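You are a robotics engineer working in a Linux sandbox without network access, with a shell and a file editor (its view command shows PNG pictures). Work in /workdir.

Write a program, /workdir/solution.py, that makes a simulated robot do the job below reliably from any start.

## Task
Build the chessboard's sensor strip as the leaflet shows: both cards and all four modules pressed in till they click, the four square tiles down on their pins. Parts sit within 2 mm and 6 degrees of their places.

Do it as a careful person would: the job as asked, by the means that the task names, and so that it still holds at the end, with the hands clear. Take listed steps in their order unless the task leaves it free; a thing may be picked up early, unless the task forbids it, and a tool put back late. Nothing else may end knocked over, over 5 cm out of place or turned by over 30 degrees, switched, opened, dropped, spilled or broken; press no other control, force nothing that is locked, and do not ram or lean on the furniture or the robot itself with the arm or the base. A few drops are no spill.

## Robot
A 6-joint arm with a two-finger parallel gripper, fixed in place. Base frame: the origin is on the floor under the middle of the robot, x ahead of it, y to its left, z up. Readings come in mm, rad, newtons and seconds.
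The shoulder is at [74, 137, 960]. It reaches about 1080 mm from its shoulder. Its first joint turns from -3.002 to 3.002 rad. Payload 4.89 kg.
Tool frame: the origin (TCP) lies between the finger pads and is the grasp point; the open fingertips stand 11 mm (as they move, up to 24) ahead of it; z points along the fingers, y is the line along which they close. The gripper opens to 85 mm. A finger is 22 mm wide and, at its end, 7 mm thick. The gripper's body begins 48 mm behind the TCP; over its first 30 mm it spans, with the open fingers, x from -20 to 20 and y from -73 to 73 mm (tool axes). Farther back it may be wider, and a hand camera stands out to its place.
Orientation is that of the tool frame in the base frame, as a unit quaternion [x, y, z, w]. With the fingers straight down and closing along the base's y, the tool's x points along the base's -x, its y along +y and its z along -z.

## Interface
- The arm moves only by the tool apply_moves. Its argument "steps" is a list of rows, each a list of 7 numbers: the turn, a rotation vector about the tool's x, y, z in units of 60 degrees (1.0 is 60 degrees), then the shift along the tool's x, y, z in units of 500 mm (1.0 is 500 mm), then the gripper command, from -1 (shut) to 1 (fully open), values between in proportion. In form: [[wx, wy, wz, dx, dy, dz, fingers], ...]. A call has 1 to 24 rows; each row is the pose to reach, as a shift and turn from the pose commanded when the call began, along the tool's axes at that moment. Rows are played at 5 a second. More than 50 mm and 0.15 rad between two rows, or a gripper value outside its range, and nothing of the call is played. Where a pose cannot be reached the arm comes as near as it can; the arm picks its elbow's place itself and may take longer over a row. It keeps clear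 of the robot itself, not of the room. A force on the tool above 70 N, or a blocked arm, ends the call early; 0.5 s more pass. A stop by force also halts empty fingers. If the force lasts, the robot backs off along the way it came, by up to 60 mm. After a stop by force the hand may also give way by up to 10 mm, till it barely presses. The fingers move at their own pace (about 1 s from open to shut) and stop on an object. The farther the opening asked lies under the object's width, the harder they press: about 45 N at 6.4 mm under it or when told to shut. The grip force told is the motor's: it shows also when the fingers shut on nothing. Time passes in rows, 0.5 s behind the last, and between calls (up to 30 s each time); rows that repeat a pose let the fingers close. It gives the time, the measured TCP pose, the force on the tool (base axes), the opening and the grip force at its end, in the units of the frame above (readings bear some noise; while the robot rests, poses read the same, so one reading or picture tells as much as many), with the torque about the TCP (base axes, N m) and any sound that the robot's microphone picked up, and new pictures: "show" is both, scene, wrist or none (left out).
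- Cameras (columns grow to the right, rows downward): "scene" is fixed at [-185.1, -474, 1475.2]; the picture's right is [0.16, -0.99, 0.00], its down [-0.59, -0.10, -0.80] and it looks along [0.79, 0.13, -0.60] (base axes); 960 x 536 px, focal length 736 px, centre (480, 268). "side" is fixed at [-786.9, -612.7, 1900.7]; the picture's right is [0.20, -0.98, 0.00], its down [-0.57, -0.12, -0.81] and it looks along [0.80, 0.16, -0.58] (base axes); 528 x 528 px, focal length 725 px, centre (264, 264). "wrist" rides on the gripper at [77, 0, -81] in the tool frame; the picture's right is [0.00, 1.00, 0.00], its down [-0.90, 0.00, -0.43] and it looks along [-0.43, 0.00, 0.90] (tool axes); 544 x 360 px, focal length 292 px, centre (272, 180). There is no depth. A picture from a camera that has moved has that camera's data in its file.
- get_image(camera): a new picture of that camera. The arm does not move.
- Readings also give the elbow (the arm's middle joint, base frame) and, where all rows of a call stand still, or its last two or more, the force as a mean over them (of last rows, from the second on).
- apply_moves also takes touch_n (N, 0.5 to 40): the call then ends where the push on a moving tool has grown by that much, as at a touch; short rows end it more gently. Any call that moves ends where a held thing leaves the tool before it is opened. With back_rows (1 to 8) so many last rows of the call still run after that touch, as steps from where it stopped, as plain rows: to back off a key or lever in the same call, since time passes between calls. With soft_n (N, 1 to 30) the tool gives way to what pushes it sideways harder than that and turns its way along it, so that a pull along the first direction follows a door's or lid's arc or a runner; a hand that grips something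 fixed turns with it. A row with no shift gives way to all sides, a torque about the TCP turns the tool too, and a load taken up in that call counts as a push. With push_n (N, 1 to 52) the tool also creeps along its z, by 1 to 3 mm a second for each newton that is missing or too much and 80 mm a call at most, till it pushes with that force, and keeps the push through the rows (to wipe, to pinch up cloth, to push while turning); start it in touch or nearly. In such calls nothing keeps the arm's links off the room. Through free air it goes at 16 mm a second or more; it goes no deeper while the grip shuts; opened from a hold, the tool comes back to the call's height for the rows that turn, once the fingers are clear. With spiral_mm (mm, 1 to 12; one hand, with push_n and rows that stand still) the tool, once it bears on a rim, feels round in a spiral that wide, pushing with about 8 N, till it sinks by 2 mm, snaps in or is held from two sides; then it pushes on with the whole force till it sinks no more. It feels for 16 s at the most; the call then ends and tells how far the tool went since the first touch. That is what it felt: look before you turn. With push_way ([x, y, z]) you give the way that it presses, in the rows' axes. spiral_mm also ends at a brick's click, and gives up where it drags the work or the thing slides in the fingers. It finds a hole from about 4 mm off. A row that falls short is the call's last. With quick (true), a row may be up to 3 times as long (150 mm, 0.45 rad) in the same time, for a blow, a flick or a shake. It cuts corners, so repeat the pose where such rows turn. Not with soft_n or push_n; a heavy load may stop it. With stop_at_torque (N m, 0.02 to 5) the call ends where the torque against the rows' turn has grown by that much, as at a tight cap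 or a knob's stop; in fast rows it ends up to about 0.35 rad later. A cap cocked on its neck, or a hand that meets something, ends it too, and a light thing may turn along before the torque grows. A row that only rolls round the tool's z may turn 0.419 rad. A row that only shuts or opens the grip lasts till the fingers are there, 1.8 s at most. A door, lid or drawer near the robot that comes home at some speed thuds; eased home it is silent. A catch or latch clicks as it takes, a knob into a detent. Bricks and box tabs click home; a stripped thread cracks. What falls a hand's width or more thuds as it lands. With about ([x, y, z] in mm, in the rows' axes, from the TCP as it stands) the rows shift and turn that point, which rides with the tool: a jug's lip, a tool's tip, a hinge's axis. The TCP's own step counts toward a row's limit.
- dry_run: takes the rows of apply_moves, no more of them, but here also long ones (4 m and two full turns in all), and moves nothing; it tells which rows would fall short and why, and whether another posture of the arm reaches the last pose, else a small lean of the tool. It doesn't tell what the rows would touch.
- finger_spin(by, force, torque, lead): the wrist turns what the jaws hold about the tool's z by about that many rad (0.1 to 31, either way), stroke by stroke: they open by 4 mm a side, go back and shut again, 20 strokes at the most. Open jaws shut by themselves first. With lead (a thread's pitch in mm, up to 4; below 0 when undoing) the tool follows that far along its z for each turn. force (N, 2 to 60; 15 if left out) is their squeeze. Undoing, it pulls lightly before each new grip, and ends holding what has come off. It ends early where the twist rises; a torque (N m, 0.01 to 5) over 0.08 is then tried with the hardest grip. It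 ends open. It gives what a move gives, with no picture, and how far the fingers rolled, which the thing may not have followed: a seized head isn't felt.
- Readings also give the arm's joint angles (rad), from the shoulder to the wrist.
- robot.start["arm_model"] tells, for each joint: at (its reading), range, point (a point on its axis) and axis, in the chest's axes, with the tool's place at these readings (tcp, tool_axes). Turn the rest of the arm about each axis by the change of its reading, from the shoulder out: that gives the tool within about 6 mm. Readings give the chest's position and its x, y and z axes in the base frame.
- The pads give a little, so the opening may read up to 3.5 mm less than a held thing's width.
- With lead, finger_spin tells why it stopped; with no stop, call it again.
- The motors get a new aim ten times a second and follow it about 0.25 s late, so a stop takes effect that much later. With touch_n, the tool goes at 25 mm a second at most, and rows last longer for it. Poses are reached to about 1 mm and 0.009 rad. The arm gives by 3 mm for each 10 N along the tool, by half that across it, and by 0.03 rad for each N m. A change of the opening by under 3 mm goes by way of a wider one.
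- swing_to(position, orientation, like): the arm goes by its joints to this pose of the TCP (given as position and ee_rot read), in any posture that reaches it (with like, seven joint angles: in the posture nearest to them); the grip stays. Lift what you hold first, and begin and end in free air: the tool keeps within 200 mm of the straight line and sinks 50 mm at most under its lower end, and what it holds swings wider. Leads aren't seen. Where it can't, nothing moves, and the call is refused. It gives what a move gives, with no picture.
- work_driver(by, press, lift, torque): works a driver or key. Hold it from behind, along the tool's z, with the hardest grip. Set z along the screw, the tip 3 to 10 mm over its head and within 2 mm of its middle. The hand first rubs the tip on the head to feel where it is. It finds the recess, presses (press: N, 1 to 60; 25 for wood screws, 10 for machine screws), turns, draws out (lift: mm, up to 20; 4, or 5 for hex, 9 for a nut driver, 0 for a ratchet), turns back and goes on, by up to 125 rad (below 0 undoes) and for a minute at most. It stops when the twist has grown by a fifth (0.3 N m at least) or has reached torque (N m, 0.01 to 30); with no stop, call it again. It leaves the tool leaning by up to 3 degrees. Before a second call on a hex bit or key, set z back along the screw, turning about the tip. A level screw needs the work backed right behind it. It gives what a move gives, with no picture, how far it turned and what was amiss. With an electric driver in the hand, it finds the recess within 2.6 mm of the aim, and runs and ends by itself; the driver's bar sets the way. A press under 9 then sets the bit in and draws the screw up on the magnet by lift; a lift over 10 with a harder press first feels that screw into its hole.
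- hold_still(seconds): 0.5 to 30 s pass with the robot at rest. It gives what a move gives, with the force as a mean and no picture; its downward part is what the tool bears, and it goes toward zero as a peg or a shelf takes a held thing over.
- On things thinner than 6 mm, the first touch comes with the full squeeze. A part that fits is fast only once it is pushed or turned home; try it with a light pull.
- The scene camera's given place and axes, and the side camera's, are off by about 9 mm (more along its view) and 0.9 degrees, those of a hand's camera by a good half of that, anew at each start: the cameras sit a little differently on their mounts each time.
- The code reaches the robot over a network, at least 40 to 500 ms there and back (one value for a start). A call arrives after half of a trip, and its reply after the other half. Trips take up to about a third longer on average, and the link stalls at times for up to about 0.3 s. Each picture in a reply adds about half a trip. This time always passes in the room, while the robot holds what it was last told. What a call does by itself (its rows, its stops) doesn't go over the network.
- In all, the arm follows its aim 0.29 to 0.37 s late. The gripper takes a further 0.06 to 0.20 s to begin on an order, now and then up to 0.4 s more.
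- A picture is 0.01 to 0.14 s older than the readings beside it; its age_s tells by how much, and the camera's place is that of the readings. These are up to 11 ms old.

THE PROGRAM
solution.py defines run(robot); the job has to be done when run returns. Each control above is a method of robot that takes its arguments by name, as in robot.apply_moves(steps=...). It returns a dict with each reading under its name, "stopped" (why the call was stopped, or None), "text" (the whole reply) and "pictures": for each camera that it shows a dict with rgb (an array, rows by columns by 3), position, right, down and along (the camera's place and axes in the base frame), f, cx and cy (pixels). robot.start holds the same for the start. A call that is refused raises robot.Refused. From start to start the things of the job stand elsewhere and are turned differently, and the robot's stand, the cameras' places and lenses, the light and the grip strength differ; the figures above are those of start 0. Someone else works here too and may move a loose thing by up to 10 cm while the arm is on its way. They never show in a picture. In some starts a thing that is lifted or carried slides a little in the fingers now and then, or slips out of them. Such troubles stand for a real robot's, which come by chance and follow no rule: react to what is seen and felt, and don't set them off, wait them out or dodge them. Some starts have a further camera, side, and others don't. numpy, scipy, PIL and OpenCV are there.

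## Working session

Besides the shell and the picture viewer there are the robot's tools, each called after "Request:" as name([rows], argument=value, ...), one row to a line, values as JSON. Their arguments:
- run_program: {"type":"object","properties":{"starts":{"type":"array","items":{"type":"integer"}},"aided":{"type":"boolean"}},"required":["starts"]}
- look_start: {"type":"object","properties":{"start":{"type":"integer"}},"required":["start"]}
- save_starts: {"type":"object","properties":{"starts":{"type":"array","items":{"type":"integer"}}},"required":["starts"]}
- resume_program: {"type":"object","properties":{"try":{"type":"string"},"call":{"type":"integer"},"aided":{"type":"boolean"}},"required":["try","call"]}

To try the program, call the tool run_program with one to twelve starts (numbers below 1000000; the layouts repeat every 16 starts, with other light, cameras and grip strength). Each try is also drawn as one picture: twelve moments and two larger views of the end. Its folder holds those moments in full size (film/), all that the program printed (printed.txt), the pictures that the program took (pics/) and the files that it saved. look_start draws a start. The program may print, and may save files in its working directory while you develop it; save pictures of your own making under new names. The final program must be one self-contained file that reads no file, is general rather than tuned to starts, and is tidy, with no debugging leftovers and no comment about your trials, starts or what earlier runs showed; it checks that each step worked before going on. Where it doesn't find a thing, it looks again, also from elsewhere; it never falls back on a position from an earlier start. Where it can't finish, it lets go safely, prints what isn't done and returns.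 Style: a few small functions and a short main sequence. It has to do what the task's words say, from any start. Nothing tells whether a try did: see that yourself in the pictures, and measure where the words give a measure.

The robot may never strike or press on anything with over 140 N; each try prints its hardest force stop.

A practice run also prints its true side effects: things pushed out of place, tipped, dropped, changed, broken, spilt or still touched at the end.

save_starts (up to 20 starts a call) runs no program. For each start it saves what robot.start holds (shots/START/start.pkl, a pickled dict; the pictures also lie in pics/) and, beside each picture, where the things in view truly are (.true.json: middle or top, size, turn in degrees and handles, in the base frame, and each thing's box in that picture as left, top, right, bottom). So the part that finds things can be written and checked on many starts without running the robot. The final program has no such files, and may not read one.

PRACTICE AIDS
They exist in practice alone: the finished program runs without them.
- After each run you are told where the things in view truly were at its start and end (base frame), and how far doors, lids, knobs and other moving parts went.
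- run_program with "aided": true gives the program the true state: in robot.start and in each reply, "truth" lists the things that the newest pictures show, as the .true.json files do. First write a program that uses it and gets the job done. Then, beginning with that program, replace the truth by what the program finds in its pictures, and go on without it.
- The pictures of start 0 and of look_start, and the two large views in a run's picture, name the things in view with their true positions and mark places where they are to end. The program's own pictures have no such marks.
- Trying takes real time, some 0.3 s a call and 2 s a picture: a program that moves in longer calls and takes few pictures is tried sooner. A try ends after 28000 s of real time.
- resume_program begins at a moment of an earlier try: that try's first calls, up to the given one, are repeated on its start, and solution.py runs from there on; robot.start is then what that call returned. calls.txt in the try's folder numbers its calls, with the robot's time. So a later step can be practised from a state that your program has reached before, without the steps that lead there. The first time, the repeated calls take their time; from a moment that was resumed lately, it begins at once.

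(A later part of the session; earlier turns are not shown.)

```bash
cd /workdir && cat dev/job.py
```

```text
# ---------------------------------------------------------------- the job

def in_pads(error):
    """What the pads leave of a small error in the tool's frame: they centre and square the part."""
    return nudge(six_of(error) * (1, 0, 1, 0, 1, 0))


def take(hand, bench, part, views, plan):
    """Grip the part; gives its pose in the tool's frame. A grip that fails stays noted as a bad one."""
    kind = part.kind
    bench.bad_grips.append(part.place @ plan.grip)
    hand.travel(backed(part.place @ plan.grip, BACK_OFF), plan.opening, show="wrist")
    clues = bench.clues()
    if clues.likeness(kind, part.place[None])[0] < 0.25:
        raise Trouble("it has been moved")
    target = settle(views + [clues.view], kind, part.place)[0] @ plan.grip
    bumped = hand.feel(target, 5, 5.0) and gap(hand.now, target)[0] > 3
    if not bumped:
        hand.grip(max(plan.width - plan.slack - 6.5, 0))
    if bumped or not holds(hand, plan):
        let_go(hand, plan.opening)
        raise Trouble("a finger met something" if bumped else "the fingers missed it")
    bench.bad_grips.pop()
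    bench.loose.remove(part)
    bench.handled = True
    return in_pads(inv(hand.now) @ target) @ inv(plan.grip)


def holds(hand, plan):
    return abs(hand.opening - plan.width) < plan.slack


def check_hold(hand, plan):
    if not holds(hand, plan):
        raise Trouble("it slipped out of the fingers")


def see_in_hand(hand, bench, kind, held):
    """The part's pose in the tool's frame by the newest picture: it may have slid up or down between the pads."""
    clues, place, across = bench.clues(), hand.now @ held, hand.now[:3, 1]
    upward = unit(EZ - across * across[2])
    pivot = pose(carry(place, kind.middle), np.c_[np.cross(across, upward), across, upward])

    def fit(slide, leeway):
        def slid(six):
            return pivot @ pose((0, 0, slide)) @ nudge(six) @ inv(pivot) @ place

        sigmas = np.r_[0.25, 0.4, 0.3 * leeway, np.radians((0.3, 0.4 * leeway, 0.3))]
        six, shares = adjust([clues.view], kind.shape, lambda view, x: slid(x), sigmas, (3, 2, 2, 1.5))
        return slid(six * (0, 0, 1, 0, 1, 0)), clues.likeness(kind, slid(six)[None])[0] + shares[0]

    moved, score = max((fit(slide, 4) for slide in range(-14, 9, 2)), key=lambda pair: pair[1])
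    shift, degrees = gap(moved, place)
    return inv(hand.now) @ moved if score > fit(0, 1)[1] + 0.15 and (shift > 2 or degrees > 3) else held


def let_go(hand, opening):
    hand.grip(opening)
    hand.line(backed(hand.aim, BACK_OFF), step=8, show="wrist")


def set_down(hand, bench, kind, held, plan):
    """Leave the held part on a free place of the board."""
    hand.travel(raised(plan.goal @ inv(held), 30), show="wrist")
    held = see_in_hand(hand, bench, kind, held)
    hand.line(raised(plan.goal @ inv(held), 9))
    hand.feel(raised(plan.goal @ inv(held), -8), 2.5)
    check_hold(hand, plan)
    bench.loose.append(Part(kind, hand.now @ held))
    let_go(hand, plan.opening)


def push_home(hand, kind, held, seat):
    """Lower the held part into its seat and press; gives whether it is deep enough to be let go.

    The beeper is only set into its socket's mouth: once free, it turns itself square."""
    def height():
        return (hand.now @ held)[2, 3] - seat[2, 3]

    latched = hand.latched
    hand.line(raised(seat @ inv(held), 16 if kind.flat else 12))
    hand.feel(raised(seat @ inv(held), 3.5 if kind.round else -6), 3)
    if kind.round or height() > 14:
        return height() < BLADE + 2.5
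    newtons, deep = (8, 4) if kind.flat else (16, 3.5)
    if hand.latched <= latched:
        hand.press(newtons, 8)
    if hand.latched <= latched and height() > deep:
        hand.press(newtons, 1, spiral_mm=3.5)
    return hand.latched > latched or height() < deep


def insert(hand, bench, kind, held, plan, seat):
    """Bring the held part into its seat and let go."""
    seat = min((seat, seat @ turn(EZ, 180)), key=lambda s: gap(bench.carrier @ s, plan.goal)[1])
    for _ in range(4):
        hand.travel(raised(bench.carrier @ seat @ inv(held), 34), show="wrist")
        check_hold(hand, plan)
        held = see_in_hand(hand, bench, kind, held)
        if not bench.track_carrier(solids_at(kind.shape, hand.now @ held)):
            bench.refind_carrier()
            continue
        if clearance((bench.carrier @ seat @ inv(held))[None], plan.width, bench.obstacles())[0] < -1:
            break
        deep = push_home(hand, kind, held, bench.carrier @ seat)
        check_hold(hand, plan)
        if deep:
            return let_go(hand, plan.opening)
        hand.rise(20)
    raise Trouble("it would not go in")


def put_aside(hand, bench, kind, held, plan):
    """Leave a part that could not be put in on the board."""
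    places, obstacles = resting_places(bench, Part(kind, hand.now @ held), [plan.goal]), bench.obstacles()
    tools = places @ inv(held)
    costs = effort(hand, tools, obstacles) + crowding(tools, plan.width, plan.opening, obstacles)
    set_down(hand, bench, kind, held, plan._replace(goal=places[costs.argmin()]))


def move(hand, bench, part, views, plan, seat):
    """Carry a part to its seat or its resting place, as planned."""
    held, shift = take(hand, bench, part, views, plan), way_out(bench, part)
    try:
        if shift is not None:
            hand.line(pose(shift) @ hand.aim, step=5)
        if plan.final:
            insert(hand, bench, part.kind, held, plan, seat)
        else:
            set_down(hand, bench, part.kind, held, plan)
    except Trouble:
        if holds(hand, plan) and hand.asked < plan.width:
            put_aside(hand, bench, part.kind, held, plan)
        raise


def draw_nearer(hand, bench, part):
    """Drag a part that lies too far for a grip toward the robot; gives whether the fingertips could get to it."""
    drag = choose_drag(hand, bench, part)
    if drag:
        tool, shift = drag
        hand.travel(raised(tool, 14), 0)
        hand.feel(raised(tool, -4), 2)
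        hand.press(6, 24, shift)
        hand.rise(20)
        bench.loose[bench.loose.index(part)] = Part(part.kind, pose(shift) @ part.place, part.score)
    return bool(drag)


def make_room(hand, bench, part, daring):
    """Carry a close neighbour of a part that cannot be gripped to a free place."""
    others = sorted((other for other in bench.loose if other is not part),
                    key=lambda other: gap(other.place, part.place)[0])
    for other in [other for other in others if gap(other.place, part.place)[0] < 110]:
        other, views = bench.examine(other)
        plan = choose_plan(hand, bench, other, None, daring)
        if plan:
            return move(hand, bench, other, views, plan, None)
    raise Trouble("it is out of reach, or the fingers find no room round it")


def sits_in(part, seat):
    """Whether a part is in its seat, or a press from above would bring it there."""
    offset = carry(inv(seat), part.place[:3, 3])
    turned = min(gap(part.place, seat @ turn(EZ, half))[1] for half in (0, 180))
    return (np.linalg.norm(offset[:2]) < 2.5 and offset[2] < 4
            and (angle(part.place[:3, 2], EZ) if part.kind.round else turned) < 7)


def press_on_top(hand, kind, seat, latches):
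    """Press a seated part with the shut fingertips, harder if too few latches are shut; gives whether it is down."""
    tools = np.array([seat @ pose((0, 0, kind.crown + tip_ahead(0))) @ down(yaw) for yaw in (0, 180)])
    tool = tools[np.argmin(hand.strain(tools) + [gap(hand.now, t)[1] / 180 for t in tools])]
    hand.rise(25)
    hand.travel(raised(tool, 12), 0)
    hand.feel(raised(tool, -3), 3)
    hand.press(8 if kind.flat else 20, 8)
    if hand.latched < latches:
        hand.press(40, 10)
    height = hand.now[2, 3] - tool[2, 3]
    hand.rise(10)
    return height < (2.5 if hand.latched >= latches else 1.2)


def seen_seated(bench, kind, seat):
    """Whether the newest picture shows the part in its seat, and not standing above it."""
    if not bench.track_carrier(solids_at(kind.shape, bench.carrier @ seat)):
        bench.refind_carrier()
        return False
    marks = bench.clues().likeness(kind, np.array([raised(bench.carrier @ seat, by) for by in (0, 1.5, 7, 9)]))
    return marks[:2].max() > max(0.35, marks[2:].max())


def attempt(hand, bench, kind, seat, number):
    """One go at a step: bring a part of that kind into its seat, or into a better position for that."""
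    parts = sorted((part for part in bench.loose if part.kind is kind), key=lambda part: -part.score)
    if not parts:
        raise Trouble("none is to be seen")
    at_seat = [part for part in parts if gap(part.place, bench.carrier @ seat)[0] < 30]
    part, views = bench.examine((at_seat or parts[number // 2 % len(parts):])[0])
    latches = len(bench.plugs()) + (not kind.flat)
    if sits_in(part, bench.carrier @ seat) and press_on_top(hand, kind, bench.carrier @ seat, latches):
        bench.loose.remove(part)
        return True
    plan = choose_plan(hand, bench, part, bench.carrier @ seat, number)
    if plan is None:
        if not (far_off(hand, part) and draw_nearer(hand, bench, part)):
            make_room(hand, bench, part, number)
        return False
    move(hand, bench, part, views, plan, seat)
    if not plan.final:
        return False
    if seen_seated(bench, kind, seat) and (kind.flat or press_on_top(hand, kind, bench.carrier @ seat, latches)):
        return True
    bench.loose.append(Part(kind, bench.carrier @ seat))
    return False


def secure(hand, bench):
    """If fewer latches were heard to shut than plugs are in, press each plug that is still uncovered."""
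    plugs = bench.plugs()
    for kind, seat in plugs:
        if hand.latched < len(plugs) and (kind is not CARD or len(plugs) == len(bench.done)):
            press_on_top(hand, kind, bench.carrier @ seat, len(plugs))
    hand.latched = len(plugs)


def get_clear(hand):
    """Lower whatever is still in the fingers till it rests, let go of it, and rise."""
    if hand.opening > hand.asked + 4 and hand.reply["finger_force"] > 10:
        hand.feel(raised(hand.aim, -250), 3, 5.0)
        hand.grip(hand.opening + 10)
    hand.rise(40)


def do_step(hand, bench, kind, seat):
    """Try a step till it has worked; after any trouble, look over the table anew."""
    troubled = False
    for number in range(12):
        try:
            if troubled:
                get_clear(hand)
                bench.refind_carrier()
            if troubled or bench.board is None:
                bench.survey()
            troubled = False
            if attempt(hand, bench, kind, seat, number):
                bench.done.append((kind, seat))
                return True
        except (Trouble, hand.robot.Refused) as trouble:
            print(f"{kind.name}: {trouble}")
            troubled = True
    return False


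def run(robot):
    hand, left = Hand(robot), list(STEPS)
    try:
        bench = Bench(hand)
        for _ in range(len(STEPS) + 4):
            if not left or not do_step(hand, bench, *left[0]):
                break
            secure(hand, bench)
            left = left[1:] or bench.inspect()
    except Exception as error:
        print(f"cannot go on: {error!r}")
    get_clear(hand)
    hand.rise(80)
    print("not done: " + ", ".join(kind.name for kind, _ in left) if left else "the sensor strip is built")
```

```bash
cd /workdir && cat dev/hand.py dev/bench.py
```

```text
# ---------------------------------------------------------------- the hand's own build

OPEN = 85.0
GIVE = 0.4  # how far the arm yields, in mm for each newton
CAMERA_AT = np.array([77.0, 0, -81])  # in the tool's frame
CAMERA_ALONG = np.array([-0.431, 0, 0.902])
ARM_MARGINS = (70, 55, 55, 52, 52)  # the room needed round the points in the wrist and the forearm


def tip_ahead(opening):
    """How far the fingertips stand ahead of the TCP: they swing on links."""
    return np.sqrt(57.5 ** 2 - (opening / 2 - 5.5) ** 2) - 33


def down(yaw):
    """Fingers down, the camera standing out toward yaw (degrees)."""
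    return turn(EZ, yaw) @ turn(EX, 180)


def finger_solids(opening):
    """Boxes round the fingers, for what they hide from the hand's camera."""
    tip, inner = tip_ahead(opening), opening / 2
    boxes = ((12, inner + 4, 5, tip - 19, 20), (14, inner + 10, 5, tip - 30, 18), (19, inner + 17, 16, tip - 62, 20),
             (19, inner / 2 + 42, 15, tip - 79, 16))
    return [(np.array([0, side * y, z]), np.array([hx, hy, hz]), False)
            for hx, y, hy, z, hz in boxes for side in (-1, 1)]


def hand_balls(opening):
    """Balls (x, y, z, radius) in the tool frame that stand for the hand."""
    tip, inner = tip_ahead(opening), opening / 2
    balls = []
    for side in (-1, 1):
        balls += [(x, side * (inner + y), tip - 0.5, 0.5) for x in (-10.5, -5, 0, 5, 10.5) for y in (0.5, 6.5)]
        balls += [(x, side * (inner + 3.5), tip - z, 3.5) for x in (-7.5, 0, 7.5) for z in (5, 11, 18, 25, 32)]
        balls += [(x, side * (inner + y), tip - z, 4) for x in (-6, 0, 6)
                  for y, z in ((7.5, 9.5), (10, 13.5), (11, 20), (11, 27), (11, 34))]
        balls += [(x, side * (inner + y), tip - 50, 10) for x in (-10, 10) for y in (6, 21)]
        balls += [(x, side * y, z, 12) for x in (-8, 8)
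                  for y, z in ((inner / 3 + 47, -60), (inner / 4 + 50, -82), (22, -59))]
    balls += [(0, 0, z, 42) for z in range(-105, -300, -30)]
    balls += [(83, 0, -93, 23), (55, 0, -112, 14), (-44, 0, -94, 20), (-44, 0, -114, 20)]
    return np.array(balls)


def posture(tools, shoulder):
    """For tool poses: the arm's stretch (mm), its first and last joint's angles (degrees) and points in its end."""
    x, z = tools[..., :3, 0], tools[..., :3, 2]
    wrist = tools[..., :3, 3] - 242 * z
    out = wrist - shoulder
    swing = np.arctan2(out[..., 1], out[..., 0]) - np.arcsin(134 / np.maximum(np.hypot(out[..., 0], out[..., 1]), 135))
    aside = np.stack([-np.sin(swing), np.cos(swing), 0 * swing], -1)
    link = unit(np.cross(z, aside))
    forearm_end = wrist - 100 * link - 134 * aside
    roll = np.degrees(np.arctan2(np.sum(x * np.cross(link, z), -1), -np.sum(x * link, -1)))
    forearm = [forearm_end + back * unit(shoulder - forearm_end) for back in (0, 80, 160)]
    points = np.stack([wrist - 100 * link, forearm_end - 30 * aside] + forearm, -2)
    return np.linalg.norm(forearm_end - shoulder, axis=-1), np.degrees(swing), roll, points


def distance(obstacles, points):
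    """Least signed distance from points to obstacles, each a pose with a box or a cylinder in it."""
    least = np.full(points.shape[:-1], 200.0)
    flat = points.reshape(-1, 3)
    low, high = flat.min(0), flat.max(0)
    for place, (middle, half, round_) in obstacles:
        centre, span = carry(place, middle), np.abs(place[:3, :3]) @ half
        if np.any(centre - span > high + 70) or np.any(centre + span < low - 70):
            continue
        local = (points - centre) @ place[:3, :3]
        over = np.abs(local) - half
        if round_:
            over = np.stack([np.hypot(local[..., 0], local[..., 1]) - half[0], over[..., 2]], -1)
        least = np.minimum(least, np.linalg.norm(np.maximum(over, 0), axis=-1) + np.minimum(over.max(-1), 0))
    return least


def placed(poses, points):
    """Points carried by each of many poses."""
    return points @ np.swapaxes(poses[:, :3, :3], 1, 2) + poses[:, None, :3, 3]


def clearance(tools, opening, obstacles):
    """For each tool pose, the room between the hand and the obstacles; its bulky parts keep a margin."""
    balls = hand_balls(opening)
    margin = balls[:, 3] + np.clip(balls[:, 3] - 6, 0, 5)
    return (distance(obstacles, placed(tools, balls[:, :3])) - margin).min(1)


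def raised(p, by):
    return pose((0, 0, by)) @ p


def backed(tool, by):
    return tool @ pose((0, 0, -by))


class Trouble(Exception):
    """Something did not go as planned."""


class Hand:
    """The arm, moved by poses in the base frame.

    It crosses the table above ceiling and clear of what is tall, and counts the latches that it hears shut and open."""

    def __init__(self, robot):
        self.robot, self.latched = robot, 0
        self.shoulder = np.array(robot.start["chest position"]) + robot.start["arm_model"]["point"][0]
        self.read(robot.start)
        self.aim, self.asked, self.rests = self.now, OPEN, 1
        self.ceiling, self.tall = self.now[2, 3] - 100, []

    def read(self, reply):
        self.reply, self.opening = reply, reply["opening"]
        self.now = pose(reply["position"], Rotation.from_quat(reply["ee_rot"]).as_matrix())
        heard = str(reply.get("heard"))
        self.latched += heard.count("snap") + heard.count("click") - heard.count("pop")

    def strain(self, tools, obstacles=()):
        """A cost for each tool pose: 0 where the arm is at ease, infinite where it cannot go."""
        stretch, swing, roll, points = posture(tools, self.shoulder)
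        clear = np.all(distance(obstacles, points) > ARM_MARGINS, 1)
        able = clear & (stretch > 190) & (stretch < 812) & (swing > -106) & (np.abs(roll) < 166)
        costs = (roll / 250) ** 2 + np.interp(stretch, (190, 330, 770, 795, 812), (1.8, 0, 0, 0.6, 7))
        return np.where(able, costs, np.inf)

    def rows(self, poses):
        """Rows for these poses; the rotation vectors run on past a half turn without a jump."""
        rows, spin = [], np.zeros(3)
        for six in (six_of(inv(self.aim) @ p) for p in poses):
            spin = min(six[3:], six[3:] - 2 * np.pi * unit(six[3:]), key=lambda v: np.linalg.norm(v - spin))
            rows.append(np.r_[spin / np.radians(60), six[:3] / 500, np.clip(2 * self.asked / OPEN - 1, -1, 1)].tolist())
        return rows

    def play(self, poses, opening=None, show="none", **options):
        """Go through the poses, one to a row; gives why the arm stopped early, if it did."""
        self.asked = self.asked if opening is None else opening
        for first in range(0, len(poses), 24):
            batch, last = poses[first:first + 24], first + 24 >= len(poses)
            self.read(self.robot.apply_moves(steps=self.rows(batch), show=show if last else "none", **options))
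            elsewhere = self.reply["stopped"] or "push_n" in options or gap(self.now, batch[-1])[0] > 12
            self.aim, self.rests = (self.now, 0) if elsewhere else (batch[-1], self.rests)
            if self.reply["stopped"]:
                break
            if elsewhere and not last:
                return self.play(self.way(self.aim, poses[first + 24]) + poses[first + 25:], show=show, **options)
        return self.reply["stopped"]

    def way(self, start, goal, step=45.0):
        """Poses from start to goal; the hand rolls the way round that the last joint allows."""
        def split(tool):
            lean = Rotation.align_vectors([tool[:3, 2]], [-EZ])[0]
            return np.r_[tool[:3, 3], lean.as_rotvec()], bearing(lean.inv().apply(tool[:3, 0]))

        (a, yaw_a), (b, yaw_b) = split(start), split(goal)
        swing = (bearing(b[:3] - self.shoulder) - bearing(a[:3] - self.shoulder) + 180) % 360 - 180
        roll = posture(start, self.shoulder)[2] - posture(goal, self.shoulder)[2] + swing
        roll += (yaw_b - yaw_a - roll + 180) % 360 - 180
        count = np.ceil(max(np.linalg.norm(b[:3] - a[:3]) / step,
                            np.hypot(np.linalg.norm(b[3:] - a[3:]), np.radians(roll)) / 0.135, 1))
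        return [nudge(a + (b - a) * t) @ down(yaw_a + roll * t) for t in np.arange(1, count + 1) / count]

    def route(self, start, goal):
        """Poses that lead up till the whole hand is above the ceiling, across, and down to the goal."""
        balls = hand_balls(min(self.asked, 30))
        floor = self.ceiling + max(np.max(balls[:, 3] - balls[:, :3] @ end[2, :3]) for end in (start, goal))
        for floor in floor + np.arange(0, 121, 40):
            stops = [start] + [raised(end, floor - end[2, 3])
                               for end in (start, goal) if end[2, 3] < floor - 3] + [goal]
            poses = [p for a, b in zip(stops, stops[1:]) for p in self.way(a, b)]
            room = clearance(np.array(poses), OPEN, self.tall)
            if room.min() > min(room[0], room[-1], 10) - 1:
                break
        return poses

    def can_visit(self, *goals):
        """Asks the robot whether its arm gets to these poses one after the other."""
        legs = [self.route(a, b) for a, b in zip((self.aim,) + goals, goals)]
        poses, ends = sum(legs, []), np.cumsum([len(leg) for leg in legs]) - 1
        chosen = np.union1d(np.linspace(0, len(poses) - 1, 24 - len(legs)).round().astype(int), ends)
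        try:
            return "would fall short" not in self.robot.dry_run(steps=self.rows([poses[k] for k in chosen]))
        except self.robot.Refused:
            return False

    def follow(self, poses, opening=None, **options):
        """Go through the poses and rest on the last, or raise Trouble. Each rest shows where the arm truly aims."""
        leeway = 8 + gap(self.aim, poses[-1])[0] / 60
        stopped = self.play(poses + poses[-1:] * 2, opening, **options)
        off = gap(self.now, poses[-1])
        if stopped or off[0] > leeway or off[1] > 4:
            self.aim, self.rests = self.now, 0
            raise Trouble(str(stopped or "the arm fell short").split(";")[0])
        self.rests += 1
        self.aim = self.aim @ nudge(six_of(inv(self.aim) @ self.now) * max(1 / self.rests, 0.3))

    def line(self, goal, opening=None, step=20.0, **options):
        self.follow(self.way(self.aim, goal, step), opening, **options)

    def travel(self, goal, opening=None, **options):
        self.follow(self.route(self.aim, goal), opening, **options)

    def feel(self, goal, newtons, step=1.5):
        """Go toward the goal till something is touched; gives whether it was."""
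        return bool(self.play(self.way(self.aim, goal, step), touch_n=newtons))

    def press(self, newtons, rows=6, shift=np.zeros(3), **options):
        """Push straight down with this force, perhaps wiping along a shift; then ease off, as the arm aims deeper."""
        poses = [pose(share * shift) @ self.aim for share in np.clip(np.linspace(-0.4, 1.1, rows), 0, 1)]
        stopped = self.play(poses, push_n=newtons, push_way=[float(c) for c in -self.aim[2, :3]], **options)
        if not stopped:
            self.aim = raised(self.now, -GIVE * max(self.reply["contact_force"][2], 0))
            self.play([raised(self.now, -0.8)] * 2)

    def rise(self, by):
        self.play(self.way(self.aim, raised(self.aim, by), 20))
        self.aim, self.rests = self.now, 0

    def grip(self, opening, **options):
        self.play([self.aim], opening, **options)


def looking(at, yaw, tilt, away, below=0.0):
    """The tool pose that shows a point from this far; with tilt the camera comes down to a lower view."""
    axes = down(yaw) @ turn(EY, -tilt)
    ray = carry(turn(EY, -below), CAMERA_ALONG)
    return pose(at) @ axes @ pose(-CAMERA_AT - away * ray)
# ---------------------------------------------------------------- what is known of the work place

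NARROW = 12.0  # the fingers' opening that hides least of a picture


def look_from(hand, tools, costs, opening=None):
    """Go to the cheapest of these tool poses that the arm gets to and take a picture; gives that pose's number."""
    for k in [k for k in np.argsort(costs)[:12] if np.isfinite(costs[k])]:
        if hand.can_visit(tools[k]):
            hand.travel(tools[k], opening, show="wrist")
            return k
    return None


def look_at(hand, point, yaw, tilt, away, opening=None):
    """Take a picture of a point, as nearly as the arm allows from the side and tilt asked; gives whether it could."""
    changes = np.array(list(itertools.product(range(-180, 180, 15), range(-20, 51, 10))))
    tools = np.array([looking(point, yaw + a, tilt + b, away) for a, b in changes])
    return look_from(hand, tools, np.abs(changes) @ (0.04, 0.05) + 0.3 * hand.strain(tools), opening) is not None


def sight_carrier(hand, rough, mount, halves):
    """Look down on where the carrier roughly is, perhaps turned by one of halves (degrees); gives its pose or None."""
    sides = bearing(rough[:3, 0]) + np.array([-90, 90])
    yaw = sides[hand.strain(np.array([looking(rough[:3, 3], side, -5, 400) for side in sides])).argmin()]
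    if not look_at(hand, rough[:3, 3], yaw, -5, 400):
        return None
    view, guesses = View(hand.reply, mount=mount), [rough]
    spotted = spot_carrier(view)
    if spotted is not None:
        guesses += [spotted @ turn(EZ, half + 180 * (spotted[:3, 0] @ rough[:3, 0] < 0)) for half in halves]
    fits = [refine([view], CARRIER, guess, 6, (0.01, 0.01, 2), (5, 4, 3, 2, 1.5)) for guess in guesses]
    place, shares = max(fits, key=lambda fit: fit[1][0])
    return place if shares[0] > 0.4 else None


def first_guesses(hand):
    """Yields rough poses of the carrier: from the fixed cameras, then from the hand's camera all round the robot."""
    for name in ("scene", "side"):
        if name in hand.robot.start["pictures"]:
            yield spot_carrier(View(hand.robot.start, name))
    for degrees in (-45, -20, -70, 10, 40, 70) * 2:
        if look_at(hand, carry(pose(hand.shoulder) @ turn(EZ, degrees), np.array([620, 0, -200])),
                   degrees + 180, -5, 480):
            yield spot_carrier(View(hand.reply))


def measure_carrier(hand):
    """The hand camera's true mount, the carrier's pose, and the board's grey as that camera shows it."""
    for rough in first_guesses(hand):
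        in_reach = rough is not None and abs(rough[2, 3] - hand.shoulder[2]) < 330
        rough = sight_carrier(hand, rough, np.eye(4), (0, 180)) if in_reach else None
        if rough is None:
            continue
        hand.ceiling, views = rough[2, 3] + PIN_TOP + 20, []
        for x, yaw, tilt in ((-90, 180, 0), (-60, 270, 22), (60, 270, -22), (90, 0, 0)):
            if look_at(hand, carry(rough, np.array([x, 0, 20])), bearing(rough[:3, 0]) + yaw, tilt, 195, OPEN):
                views.append(View(hand.reply))
        mount, carrier, shares = calibrate(views, CARRIER, rough) if len(views) > 2 else (None, None, [0])
        if min(shares) > 0.55:
            board = carry(carrier, np.array([(x, y, 0) for x in range(-200, 200, 5) for y in (-100, -85, 85)]))
            greys = [v.colours(v.project(board[v.shows(board)])) for v in views]
            return mount, carrier, np.median(np.vstack(greys), 0)
    raise Trouble("the carrier was not found")


class Bench:
    """The carrier, what stands round it, the parts that lie loose and the steps that are done."""

    def __init__(self, hand):
        self.hand, self.board, self.surveys, self.handled = hand, None, 0, False
        self.loose, self.done, self.phantoms, self.bad_grips = [], [], [], []
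        self.mount, self.carrier, self.white = measure_carrier(hand)

    def clues(self):
        """The newest picture; what is built already is explained."""
        clues = Clues(View(self.hand.reply, mount=self.mount, hiders=self.roof()), self.white, self.carrier)
        clues.explain(Part(kind, self.carrier @ seat) for kind, seat in self.done)
        return clues

    def built(self):
        return [solid for kind, seat in self.done for solid in solids_at(kind.shape, self.carrier @ seat)]

    def roof(self):
        return [solid for kind, seat in self.done if kind.flat for solid in solids_at(kind.shape, self.carrier @ seat)]

    def plugs(self):
        return [(kind, seat) for kind, seat in self.done if not kind.flat]

    def supports(self):
        table = (self.board, ((-BOARD_THICK - 30) * EZ, np.array([900, 900, 30]), False))
        return [table] + solids_at(BOARD, self.board) + solids_at(CARRIER, self.carrier) + self.built()

    def obstacles(self, but=None):
        return self.supports() + self.hand.tall + [solid for part in self.loose if part is not but
                                                   for solid in part.solids]

    def survey(self):
        """Look over the whole table, each time from other places, and note where the loose parts lie."""
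        middle = self.carrier @ pose((0, -40, 0)) if self.board is None else self.board
        shift, clues = CHANCE.uniform(-40, 40, 2) * (self.surveys > 0), []
        for x, y in ((330, 100), (330, -90), (110, -90), (110, 100),
                     (-110, 100), (-110, -90), (-330, -90), (-330, 100)):
            if look_at(self.hand, carry(middle, np.r_[shift * (1, 0.5) + (x, y), 0]),
                       bearing(middle[:3, 0]) - 90, -15, 335, NARROW):
                clues.append(self.clues())
        self.surveys += 1
        if self.board is None:
            self.board = find_board(clues, self.carrier)
            self.table, self.hand.tall = find_table(clues, self.board), find_tall_things(clues, self.board)
        for c in clues:
            c.ignore(self.hand.tall)
        known, self.loose = self.loose, []
        for part in known:
            seeing = best_showing(clues, part.middle)
            if likeness(seeing, part.kind, part.place[None])[0] > 0.7:
                self.note(part, clues)
        for kind in KINDS:
            had = [k for k, _ in self.done] + [part.kind for part in self.loose]
            for _ in range([k for k, _ in STEPS].count(kind) - had.count(kind)):
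                self.note(self.seek(kind, clues), clues)

    def note(self, part, clues):
        if part:
            self.loose.append(part)
            for c in clues:
                c.explain([part])

    def over_carrier(self, point, margin=0):
        return bool(np.all(np.abs(carry(inv(self.carrier), point)[:2]) < np.add((180, 50), margin)))

    def locate(self, clues, kind, near, within):
        heights = self.carrier[2, 3] + np.array([15, 60]) if self.handled and self.over_carrier(near, 25) else None
        return locate(clues, kind, near, within, self.supports(), heights)

    def doubts(self, part):
        """How often a close look did not bear out such a part at its place."""
        return sum(p.kind is part.kind and np.linalg.norm(p.middle - part.middle) < 20 for p in self.phantoms)

    def seek(self, kind, clues):
        """The likeliest part of a kind in the pictures, if any; the printed deck and doubts count against one."""
        spots = [list(filter(self.on_table, standing_out(clues, kind, paint, self.board[2, 3] + 7)))
                 for paint in kind.paints]
        tried = []
        for over, points in itertools.product((False, True), spots):
            for near in [point for point in points if self.over_carrier(point) == over][:6 if over else 12]:
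                part = self.locate(best_showing(clues, near), kind, near, 0.7 * kind.radius + 5)
                part.score -= 0.2 * self.over_carrier(part.middle)
                tried += [part] * bool(part.score > POSSIBLE)
                part.score -= 0.3 * self.doubts(part)
                if part.score > SURE:
                    return part
        return max(tried, key=lambda part: part.score, default=None)

    def on_table(self, point):
        return cv2.pointPolygonTest(self.table, (float(point[0]), float(point[1])), False) >= 0

    def close_views(self, part, count, tilt, away, below=0.0):
        """Pictures of a part from different sides, past whatever could hide it."""
        obstacles = self.obstacles(but=part)
        yaws, tilts, aways = np.array(list(itertools.product(range(0, 360, 15), range(-50, 51, 4),
                                                             away + np.array([0, 40, 90])))).T
        tools = np.array([looking(part.middle, *choice, below) for choice in zip(yaws, tilts, aways)])
        sight = part.middle + (placed(tools, CAMERA_AT[None]) - part.middle) * np.linspace(0.15, 0.6, 12)[:, None]
        costs = np.abs(tilts - tilt) / 12 + (aways - away) / 30 + 0.5 * self.hand.strain(tools, obstacles)
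        costs += np.where(clearance(tools, OPEN, obstacles) > 6, CHANCE.uniform(0, 0.2, len(tools)), np.inf)
        costs += 5 * (distance(obstacles, sight).min(1) < 5)
        clues = []
        for _ in range(count):
            k = look_from(self.hand, tools, costs, OPEN)
            if k is not None:
                clues.append(self.clues())
                costs += 3 * np.cos(np.radians(yaws - yaws[k])) ** 4
        return clues

    def examine(self, rough):
        """Look closely at a loose part; gives it as it lies now, with the pictures taken."""
        kind, clues = rough.kind, self.close_views(rough, 2, 14, 170)
        if not clues:
            raise Trouble("the hand's camera cannot be brought to it")
        for c in clues:
            c.explain(other for other in self.loose if other is not rough)
        found = [fitted(clues, kind, rough.place)] + [self.locate(clues, kind, rough.middle, within)
                                                      for within in (7, 16)]
        found += [fitted(clues, kind, p.place @ turn(EZ, 90)) for p in found if kind.flat]
        part = max(found, key=lambda p: p.score)
        enough = LIKELY - 0.1 * min(self.doubts(part), 2)
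        if part.score < enough or min(c.likeness(kind, part.place[None])[0] for c in clues) < 0.35:
            self.loose.remove(rough)
            self.phantoms.append(rough)
            raise Trouble("it is not where it was seen")
        self.loose[self.loose.index(rough)] = part
        if kind.round and part.place[2, 2] > 0.99 and self.over_carrier(part.middle):
            part.turn_known = False
        elif kind.round and part.place[2, 2] > 0.99:
            degrees, evidence = blade_turn([c.view for c in self.close_views(part, 3, 38, 140, 12)], part.place)
            part.place, part.turn_known = part.place @ turn(EZ, degrees), bool(evidence > 0.6)
        return part, [c.view for c in clues]

    def track_carrier(self, hiders):
        """Bring the carrier's pose up to date from the newest picture; gives whether that shows it."""
        view = View(self.hand.reply, mount=self.mount, hiders=hiders + self.built())
        fit, shares = refine([view], CARRIER, self.carrier, (3, 3, 0.01), (0.01, 0.01, 0.7), (6, 4, 3, 2, 1.5))
        if shares[0] > 0.45:
            self.carrier = fit
        return shares[0] > 0.45

    def refind_carrier(self):
        """The carrier lies loose on the board, so it may have been pushed."""
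        found = sight_carrier(self.hand, self.carrier, self.mount, (0,))
        if found is None:
            raise Trouble("the carrier is not where it was")
        self.carrier = raised(found, self.carrier[2, 3] - found[2, 3])
        self.track_carrier([])

    def inspect(self):
        """Look over the finished strip, whose cards lie under the tiles; gives the steps that have to be done again."""
        steps, marks = self.done, np.zeros(len(self.done))
        for x in (-70, 120):
            look_at(self.hand, carry(self.carrier, np.array([x, 0, 30])),
                    bearing(self.carrier[:3, 0]) - 90, 5, 200, OPEN)
            self.track_carrier([])
            clues = Clues(View(self.hand.reply, mount=self.mount), self.white, self.carrier)
            marks = np.maximum(marks, [kind is CARD or clues.likeness(kind, (self.carrier @ seat)[None])[0]
                                       for kind, seat in steps])
        self.done = [step for step, mark in zip(steps, marks) if mark > 0.35]
        return [step for step, mark in zip(steps, marks) if mark <= 0.35]
```

```bash
cd /workdir && cat dev/things.py dev/t_far2.py dev/lib.py dev/t_mc.py dev/dbg.py dev/inj.py dev/mk.sh; ls runs | tail -30
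```

```text
# ---------------------------------------------------------------- the kit
# A part's origin is the middle of its foot, z points up, x runs along its contact blade.
# The carrier's origin is the middle of its underside, x runs from the posts to the module sockets.

BLADE = 6.3  # a contact blade's height
RIM, POST_TOP, PIN_TOP = 23.6, 39.3, 48.0  # heights on the carrier
# The carrier's sockets and the board's pairs of rails, each as x, y and half its length.
SOCKETS = ((-122.5, 0, 23.3), (-14.5, 0, 23.3), (92, 22, 22.3), (148, 22, 10.3), (90, -28, 13.3), (146, -28, 18.3))
BOARD_THICK = 14.0
RAILS = ((125, -95, 17), (215, -95, 9), (300, -95, 12), (300, -25, 21), (300, 40, 22), (300, 105, 22))
POSTS = [(-149.5 + 54 * k, y) for k in range(4) for y in (-19.5, 19.5)]


def carrier_shape():
    s = Shape(3.0)
    s.solid((-180, -50, 0), (180, 50, 14.2))
    for out, run in ((EX * 176, EY * 46), (EY * 46, EX * 176)):
        for side, (z, face) in itertools.product((out, -out), ((14.2, -EZ), (15.5, EZ))):
            s.line(side - run + z * EZ, side + run + z * EZ, face, unit(side), smooth=True, bright=unit(side))
    for x, y, half in SOCKETS:
        s.solid((x - half, y - 5.3, 14), (x + half, y + 5.3, RIM))
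        s.outline((x, y, RIM), (half + 0.1, 5.4, 0), bright=1)
        s.outline((x, y, RIM), (half - 3.15, 2.15, 0), bright=-1)
    for x, y in POSTS:
        s.solid((x - 6, y - 6, 14), (x + 6, y + 6, POST_TOP), True)
        s.solid((x - 2.5, y - 2.5, POST_TOP), (x + 2.5, y + 2.5, PIN_TOP), True)
    return s.done()


def board_shape():
    s = Shape(6.0)
    s.solid((-380, -155, -BOARD_THICK), (380, 155, 0))
    s.outline((0, 0, 0), (380, 155, 0))
    for (x, y, half), side in itertools.product(RAILS, (-5.7, 5.7)):
        s.solid((x - half, y + side - 2.7, 0), (x + half, y + side + 2.7, 7))
        s.outline((x, y + side, 7), (half, 2.7, 0), bright=1)
    return s.done()


def plug_shape(blade):
    s = Shape()
    s.box((-blade, -2, 0), (blade, 2, BLADE), "black", "any")
    return s


def card_shape():
    s = plug_shape(20)
    s.box((-40, -10, BLADE), (40, 10, 16.5), "black", top="red")
    s.outline((0, 0, 17.3), (5.3, 4.3, 0), bright=-1)
    for x in (-27, 27):
        s.solid((x - 3.5, -3.5, 16), (x + 3.5, 3.5, 19.3), True)
        s.ring(np.array([x, 0, 19.3]), 2.4, bright=-1)
    return s.done()


def processor_shape():
    s = plug_shape(19)
    s.box((-23, -9.9, BLADE), (23, 9.9, 16.2), "blue")
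    s.box((-8, -7, 16.2), (8, 7, 18.6), "any")
    for x in (-16, 16):
        s.outline((x, 0, 16.9), (3.2, 4.1, 0))
        s.repaint((x, 0, 16.2), (3.2, 4.1, 1), "any")
    return s.done()


def beeper_shape():
    s = plug_shape(7)
    s.drum(0, 0, 11.85, BLADE, 17.9, "black")
    s.ring(np.array([0, 0, 18.2]), 2, bright=1)
    return s.done()


def block_shape(ways, paint):
    s = plug_shape(2.5 * ways)
    s.box((-2.5 * ways - 1.85, -7.85, BLADE), (2.5 * ways + 1.85, 7.85, 20.9), paint)
    for x in spread(-2.5 * ways, 2.5 * ways, 5):
        s.ring(np.array([x, 0, 21]), 1.7)
        for side in (-1, 1):
            s.outline((x, side * 8, 11.7), (1.5, 0, 2), side * EY, bright=-1)
    s.repaint((0, 0, 21), (2.5 * ways, 1.7, 1), "any")
    s.repaint((0, 0, 11.7), (2.5 * ways, 9, 2), "any")
    return s.done()


def tile_shape(paint):
    s = Shape()
    s.box((-26.4, -26.4, 0.2), (26.4, 26.4, 9.8), paint, "any")
    for (y, radius), (z, face) in itertools.product(((-19.6, 2.8), (0, 3.3), (19.6, 2.8)), ((9.8, EZ), (0.2, -EZ))):
        s.ring(np.array([0, y, z]), radius, face, bright=-1)
    return s.done()


SIGHTS = np.array([(np.cos(a) * np.sqrt(1 - z * z), np.sin(a) * np.sqrt(1 - z * z), z)
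                   for z in spread(-1, 1, 2 / 24) for a in spread(-np.pi, np.pi, np.pi / 24)])


def sight_number(toward):
    """The nearest of SIGHTS for unit vectors."""
    level = np.clip((toward[:, 2] + 1) * 12, 0, 23).astype(int)
    return 48 * level + np.clip((np.arctan2(toward[:, 1], toward[:, 0]) / np.pi + 1) * 24, 0, 47).astype(int)


class Kind:
    """A sort of part: its shape, the body that the fingers hold, and the paints that give it away."""

    def __init__(self, name, shape, *paints):
        self.name, self.shape, self.paints = name, shape, [PAINTS.index(paint) for paint in paints]
        self.middle, self.half, self.round = max(shape.solids, key=lambda solid: solid[1].prod())
        self.flat = "tile" in name
        self.corners = np.vstack([middle + half * CORNERS for middle, half, _ in shape.solids])
        if self.round:
            self.corners = shape.at[::3]
        self.radius = np.linalg.norm(self.half[:2])
        self.crown = shape.at[np.abs(shape.at[:, 0]) < 11, 2].max()
        self.tabulate()

    def tabulate(self):
        """Thin out skin and edges, and note how much each point counts when seen from each direction."""
        shape, chance = self.shape, np.random.default_rng(0)
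        spots, edges = (chance.permutation(len(p))[:count] for p, count in ((shape.spots, 240), (shape.at, 180)))
        self.probes = np.vstack([shape.spots[spots], shape.at[edges],
                                 shape.at[edges] + shape.along[edges]]).astype(np.float32)
        self.spot_paints = shape.paints[spots]
        eyes = self.middle + 180 * SIGHTS[:, None]
        facing = np.sum(unit(eyes - shape.spots[spots]) * shape.normals[spots], -1)
        shown = np.maximum(facing, 0) * shape.areas[spots] * ~blocked(shape.solids, eyes, shape.spots[spots])
        lined = facing_edges(shape, eyes, edges)
        self.spot_weights, self.edge_weights = (np.float32(w / w.sum(1).mean()) for w in (shown, lined))


CARRIER, BOARD = carrier_shape(), board_shape()
CARD = Kind("sensor card", card_shape(), "red", "black")
DARK_TILE = Kind("dark square tile", tile_shape("brown"), "brown")
LIGHT_TILE = Kind("light square tile", tile_shape("cream"), "cream")
PROCESSOR = Kind("processor module", processor_shape(), "blue")
BEEPER = Kind("beeper", beeper_shape(), "black")
ORANGE = Kind("orange terminal block", block_shape(4, "orange"), "orange")
GREEN = Kind("green terminal block", block_shape(6, "green"), "green")
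KINDS = (LIGHT_TILE, DARK_TILE, PROCESSOR, GREEN, ORANGE, CARD, BEEPER)

# The leaflet's steps in their order: each part with its seat on the carrier.
PLUG_SEATS = [pose((x, y, RIM - BLADE)) for x, y, _ in SOCKETS]
TILE_SEATS = [pose((x, 0, POST_TOP)) for x, _ in POSTS[::2]]
STEPS = list(zip((CARD, CARD, DARK_TILE, DARK_TILE, LIGHT_TILE, LIGHT_TILE, PROCESSOR, BEEPER, ORANGE, GREEN),
                 PLUG_SEATS[:2] + TILE_SEATS[::2] + TILE_SEATS[1::2] + PLUG_SEATS[2:]))
from lib import *
for run,mid in (('027_start2004',(1097,-155)),('027_start2006',(1084,-282))):
    if run[-1]!=sys.argv[1]: continue
    b=run_log(run)[1]; out=unit(np.array(mid)-(60,0))
    for reach in (1035,1050,1065,1080,1090,1100):
        for yaw in (0,45):
            B=fake_bench(b,3); at=np.r_[(60,0)+out*reach,B.board[2,3]-14]
            part=Part(DARK_TILE,pose(at)@turn(EZ,bearing(out)+yaw)); B.loose=[part]
            if distance(B.supports()[1:],carry(part.place,DARK_TILE.shape.spots)).min()<0: continue
            t=time.process_time(); r=choose_drag(B.hand,B,part); t=time.process_time()-t
            if r is None: print(run,reach,yaw,'none'); continue
            tool,shift=r; st,sw,ro,pts=posture(tool,B.hand.shoulder)
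            new=Part(DARK_TILE,pose(shift)@part.place); B.loose=[new]; p=choose_plan(B.hand,B,new,B.carrier@STEPS[3][1],0)
            print(run[-4:],reach,yaw,'lean %d stretch %d roll %d h %d'%(lean(tool),st,ro,pts[0,2]),'tip',carry(inv(part.place)@tool,tip_ahead(0)*EZ).round(),'shift',shift[:2].round(),'->',round(np.hypot(*(new.middle[:2]-(60,0)))),p and (p.final,round(lean(new.place@p.grip))),round(t,1),flush=True)
import pickle,glob,sys,time,os
_D='/workdir/dev/'
for _f in ['geom','hand','things','vision','find','bench','plan','job']:
    if os.path.exists(_D+_f+'.py'): exec(compile(open(_D+_f+'.py').read(),_D+_f+'.py','exec'))
from show import sheet,rectify
np.set_printoptions(suppress=True,linewidth=200,precision=2)
LOGS={int(f.split('start')[1].split('/')[0]):f for f in glob.glob('/workdir/runs/00[67]_start*/log.pkl')}
def load(s): return pickle.load(open(LOGS[s],'rb'))
def truth_of(L,name):
    for t,r in L:
        for q in r['truth']:
            if q['name']==name: return q
def overlay(v,items,k=3,crop=None,dots=True):
    im=cv2.resize(v.rgb,None,fx=k,fy=k,interpolation=cv2.INTER_CUBIC).clip(0,255)
    im=(255*(im/255)**0.7).astype(np.uint8)
    for shape,P in items:
        if not dots: break
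        seen=facing_edges(shape,carry(inv(P),v.camera[:3,3]))
        for p in v.project(carry(P,shape.at[seen])): cv2.circle(im,tuple(int(round(x)) for x in (p+.5)*k-.5),1 if k>2 else 0,(255,0,255),-1)
    if crop:
        c=(v.project(carry(items[0][1],np.array([0,0,10.])))*k).astype(int); im=cv2.getRectSubPix(im,(crop[0]*k,crop[1]*k),(float(c[0]),float(c[1])))
    return im[::-1,::-1].copy()
def run_log(pat):
    f=sorted(glob.glob(f'/workdir/runs/{pat}/log.pkl'))[-1]
    L,b=pickle.load(open(f,'rb'))
    for n,t,r in L:
        for p in r['pictures'].values(): p['rgb']=cv2.imdecode(p['rgb'],1)
    return L,b
class FakeHand(Hand):
    def __init__(s,b): s.tall=b['tall']; s.shoulder=np.array([60,0,960.]); s.ceiling=b['carrier'][2,3]+68; s.asked=85
    def can_visit(s,*g): return True
def fake_bench(b,done=0):
    B=Bench.__new__(Bench); B.__dict__.update(b); B.hand=FakeHand(b); B.loose=[]; B.phantoms=[]; B.bad_grips=[]; B.done=list(STEPS[:done]); B.surveys=1; B.handled=done>0
    return B
def clues_of(B,L,ns):
    out=[]
    for n,t,r in L:
        if n in ns: B.hand.reply=r; out.append(B.clues())
    return out
from lib import *
rng=np.random.default_rng(int(sys.argv[1])); T0=time.time(); res=[]
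BS=[run_log(f'023_start{s}')[1] for s in range(32,44)]
def rest(B,kind,x,y,att):
    """quasi-static drop: lowest middle over small tilts"""
    base=pose(carry(B.board,np.array([x,y,0.])))@turn(EZ,rng.uniform(0,360))@att@pose(-kind.middle)
    P=base[None]; S=B.supports(); pts=np.vstack([kind.corners,kind.shape.spots[::3]])
    def low(P):
        P=P.copy(); P[:,2,3]+=rise_needed(S,placed(P,pts)).max(1); return P
    P=low(P)
    for k in range(25):
        Q=low(shaken(kind,np.repeat(P,24,0),0,rng.normal(0,0.03,(24,3))*(1,1,0))); h=placed(Q,kind.middle[None])[:,0,2]
        if h.min()<placed(P,kind.middle[None])[0,0,2]-0.02: P=Q[h.argmin()][None]
    return P[0]
while time.time()-T0<float(sys.argv[2]):
    i=rng.integers(12); k=rng.integers(10); B=fake_bench(BS[i],k); kind,seat=STEPS[k]
    while True:
        x=rng.uniform(-430,80) if kind.flat else rng.uniform(-130,430); y=rng.uniform(-197,195)
        p=carry(B.board,np.array([x,y,10.]))
        if not B.over_carrier(p,kind.radius+5) and distance(B.hand.tall,p[None])[0]>kind.radius and (abs(x)>330 or abs(y)>110 or rng.random()<0.3): break
    att=np.eye(4) if kind.flat else [np.eye(4),turn(EX,34),turn(EX,90),turn(EX,180)][rng.choice(4,p=(.55,.2,.2,.05))]
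    part=Part(kind,rest(B,kind,x,y,att)); B.loose=[part]
    r=choose_plan(B.hand,B,part,B.carrier@seat,0)
    out='none' if r is None else 'final' if r.final else 'rest'
    res.append(out)
    if r is None: print(32+i,kind.name[:10],carry(inv(B.board),part.middle).round(),'tilt',round(angle(part.place[:3,2],EZ)),'yaw',round(bearing((inv(B.board)@part.place)[:3,0])%180),'reach',round(np.hypot(*(part.middle[:2]-(60,0)))),'tall',round(distance(B.hand.tall,part.middle[None])[0]),flush=True); pickle.dump((i,k,part.place),open(f'/tmp/mc_{sys.argv[1]}_{len(res)}.pkl','wb'))
print({o:res.count(o) for o in set(res)})
# ======== development only
import pickle, time, traceback
np.set_printoptions(suppress=True, precision=1, linewidth=200)
LOG, STATE, HELD = [], {}, []
_out = open("dbg.txt", "w")
def D(*a):
    h = STATE.get('hand'); print(f"[{STATE.get('n',0)} {h.reply['clock'] if h else 0:.0f}]", *a, file=_out, flush=True)
def deg6(p): return six_of(p) * [1, 1, 1, 57.3, 57.3, 57.3]
def terr(kind, P):
    T = [q for q in STATE.get('truth', []) if q['name'] == kind.name]
    if not T: return ''
    lo, hi = kind.corners.min(0), kind.corners.max(0); c = carry(P, (lo + hi) / 2)
    q = min(T, key=lambda q: np.linalg.norm(c - q['centre']))
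    return 'ERR', np.r_[c - q['centre'], (bearing(P[:3, 0]) - q['yaw'] + 90) % 180 - 90, angle(P[:3, 2], EZ) - q['tilt']], q['tilt']
class Spy:
    def __init__(s, r): s.r, s.start, s.Refused = r, r.start, r.Refused
    def __getattr__(s, n):
        f = getattr(s.r, n)
        def g(**k):
            out = f(**k); STATE['n'] = STATE.get('n', 0) + 1
            if out.get('pictures'):
                if 'truth' in out: STATE['truth'] = out['truth']
                LOG.append((STATE['n'], STATE.get('tag'), {**out, 'pictures': {c: {**p, 'rgb': cv2.imencode('.png', p['rgb'])[1]} for c, p in out['pictures'].items()}}))
            if n == 'dry_run' and 'would fall short' in out: D('  dry', out['text'][:170])
            if n == 'apply_moves':
                if out['stopped'] and 'as much as was asked' not in out['stopped']: D('  STOP', out['stopped'][:90])
                if out.get('heard'): D('  heard', out['heard'])
                if 'spiral_mm' in k: D('  spiral', [l[:80] for l in out['text'].split('\n') if l.startswith('the tool went')])
            return out
        return g
def wrap(owner, name, after):
    f = owner[name] if isinstance(owner, dict) else getattr(owner, name)
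    def g(*a, **k):
        old, STATE['tag'] = STATE.get('tag'), name; t = time.process_time()
        try: r = f(*a, **k)
        finally: STATE['tag'] = old
        STATE['dt'] = round(time.process_time() - t, 1); after(r, *a); return r
    owner.__setitem__(name, g) if isinstance(owner, dict) else setattr(owner, name, g)
G_ = globals()
wrap(G_, 'calibrate', lambda r, *a: D('cal', deg6(r[0]), r[1][:3, 3], np.round(r[2] * 100)))
wrap(Bench, 'survey', lambda r, b: (STATE.update(bench=b), D('survey', STATE['dt'], len(b.hand.tall), ' '.join('%s:%.1f(%d,%d,%d)' % (p.kind.name[:3], p.score, *carry(inv(b.board), p.middle)) for p in b.loose))))
wrap(Bench, 'examine', lambda r, b, p: D('== examine', p.kind.name, round(r[0].score, 2), np.round(carry(inv(b.board), r[0].middle)), 'tilt', round(angle(r[0].place[:3, 2], EZ)), *terr(p.kind, r[0].place)))
wrap(G_, 'blade_turn', lambda r, v, p: D('  blade', r[0], round(r[1], 2), [int(90 - angle(x.camera[:3, 3] - p[:3, 3], EZ)) for x in v]))
wrap(G_, 'choose_plan', lambda r, h, b, p, *a: D('  plan NONE', STATE['dt']) if r is None else D('  plan', STATE['dt'], 'final' if r.final else 'rest', 'w', round(r.width), round(r.opening), 'lean', round(lean(p.place @ r.grip)), round(lean(r.goal @ r.grip)), 'tip', carry(r.grip, tip_ahead(r.width) * EZ)))
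wrap(G_, 'take', lambda r, h, b, p, v, plan: D('  took', h.opening, deg6(r @ plan.grip)))
wrap(G_, 'see_in_hand', lambda r, h, b, k, held: (HELD.append((STATE['n'], k.name, held, r)), D)[1]('  in hand', carry(r, k.middle) - carry(held, k.middle), round(deg6(r @ inv(held))[4], 1), *terr(k, h.now @ r)))
_tc = Bench.track_carrier
def tc(b, hid):
    old = b.carrier; r = _tc(b, hid); D('  carrier', r, deg6(inv(old) @ b.carrier)[[0, 1, 5]].round(2).tolist()); return r
Bench.track_carrier = tc
def st(n):
    def f(r, h, *a):
        s = STATE.get('seat'); D('   ', n, a[-1] if n == 'press' and len(a) == 1 else a[0] if n == 'press' else r, '' if s is None else deg6(inv(s[1]) @ h.now @ s[0]), h.reply['contact_force'])
    return f
wrap(Hand, 'feel', st('feel')); wrap(Hand, 'press', st('press'))
_ph = push_home
def push_home(hand, kind, held, seat):
    STATE['seat'] = (held, seat)
    try: return _ph(hand, kind, held, seat)
    finally: STATE['seat'] = None
_pt = press_on_top
def press_on_top(hand, kind, seat, n):
    STATE['seat'] = (inv(pose((0, 0, kind.crown + tip_ahead(0))) @ down(0)), seat)
    try: r = _pt(hand, kind, seat, n)
    finally: STATE['seat'] = None
    D('  on top', r, kind.name, hand.latched); return r
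_ss = seen_seated
def seen_seated(b, kind, seat):
    r = _ss(b, kind, seat); D('  seated', r, (100 * b.clues().likeness(kind, np.array([raised(b.carrier @ seat, by) for by in (0, 1.5, 7, 9)]))).round(), *terr(kind, b.carrier @ seat)); return r
wrap(Bench, 'inspect', lambda r, b: D('  inspect', [k.name for k, _ in r]))
_rc = Bench.refind_carrier
def rc(b):
    old = b.carrier; _rc(b); D('  refound', deg6(inv(old) @ b.carrier)[[0, 1, 5]].round(2).tolist(), refine([View(b.hand.reply, mount=b.mount)], CARRIER, b.carrier)[1] * 100)
Bench.refind_carrier = rc
SAG = []
wrap(Hand, 'follow', lambda r, h, *a: SAG.append(np.r_[h.now[:3, 3] - h.aim[:3, 3], deg6(inv(h.aim) @ h.now)[3:]]))
_hi = Hand.__init__
def hi(h, r): _hi(h, r); STATE['hand'] = h
Hand.__init__ = hi
_ti = Trouble.__init__
Trouble.__init__ = lambda s, *a: (_ti(s, *a), D('TROUBLE', *a))[0]
_run = run
def run(robot):
    try: _run(Spy(robot))
    except Exception as e: D(traceback.format_exc()[-900:]); print("CRASH", repr(e))
    finally:
        if SAG: D('sag', (10 * np.mean(SAG, 0)), 10 * np.std(SAG, 0), 'cpu', round(time.process_time()))
        b = STATE.get('bench')
        pickle.dump((LOG, b and dict(mount=b.mount, white=b.white, carrier=b.carrier, board=b.board, tall=b.hand.tall, table=b.table, held=HELD)), open('log.pkl', 'wb'))
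# ======== development only: let go of carried parts on purpose
_rng = np.random.default_rng()
_travel = Hand.travel
STATE['drops'] = 0
def travel(h, goal, opening=None, **k):
    if h.opening > h.asked + 4 and STATE['drops'] < 4 and _rng.random() < 0.4:
        STATE['drops'] += 1
        poses = h.route(h.aim, goal); n = int(_rng.integers(2, len(poses) + 1)); asked = h.asked
        h.play(poses[:n - 1]); h.play((poses + poses[-1:] * 3)[n - 1:n + 2], min(h.opening + 10, 85)); h.grip(asked)
        D('INJECT drop', n, len(poses), carry(inv(STATE['bench'].carrier), h.now[:3, 3]))
        raise Trouble("injected drop")
    return _travel(h, goal, opening, **k)
Hand.travel = travel
#!/bin/bash
cd /workdir/dev; : > ../solution.py
for f in "$@"; do cat $f.py >> ../solution.py; printf '\n\n' >> ../solution.py; done
python - <<'P'
s=open('/workdir/solution.py').read().rstrip('\n')+'\n'
open('/workdir/solution.py','w').write(s)
P
027_start2004
027_start2005
027_start2006
027_start2007
027_start2008
027_start2013
027_start2014
027_start2015
028_start3008
028_start3009
028_start3010
028_start3011
028_start3012
028_start3013
028_start3014
028_start3015
028_start3017
028_start3018
029_start4004
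029_start4005
029_start4006
029_start4007
029_start4008
029_start4009
029_start4010
029_start4011
029_start4012
029_start4013
029_start4014
029_start4015
```

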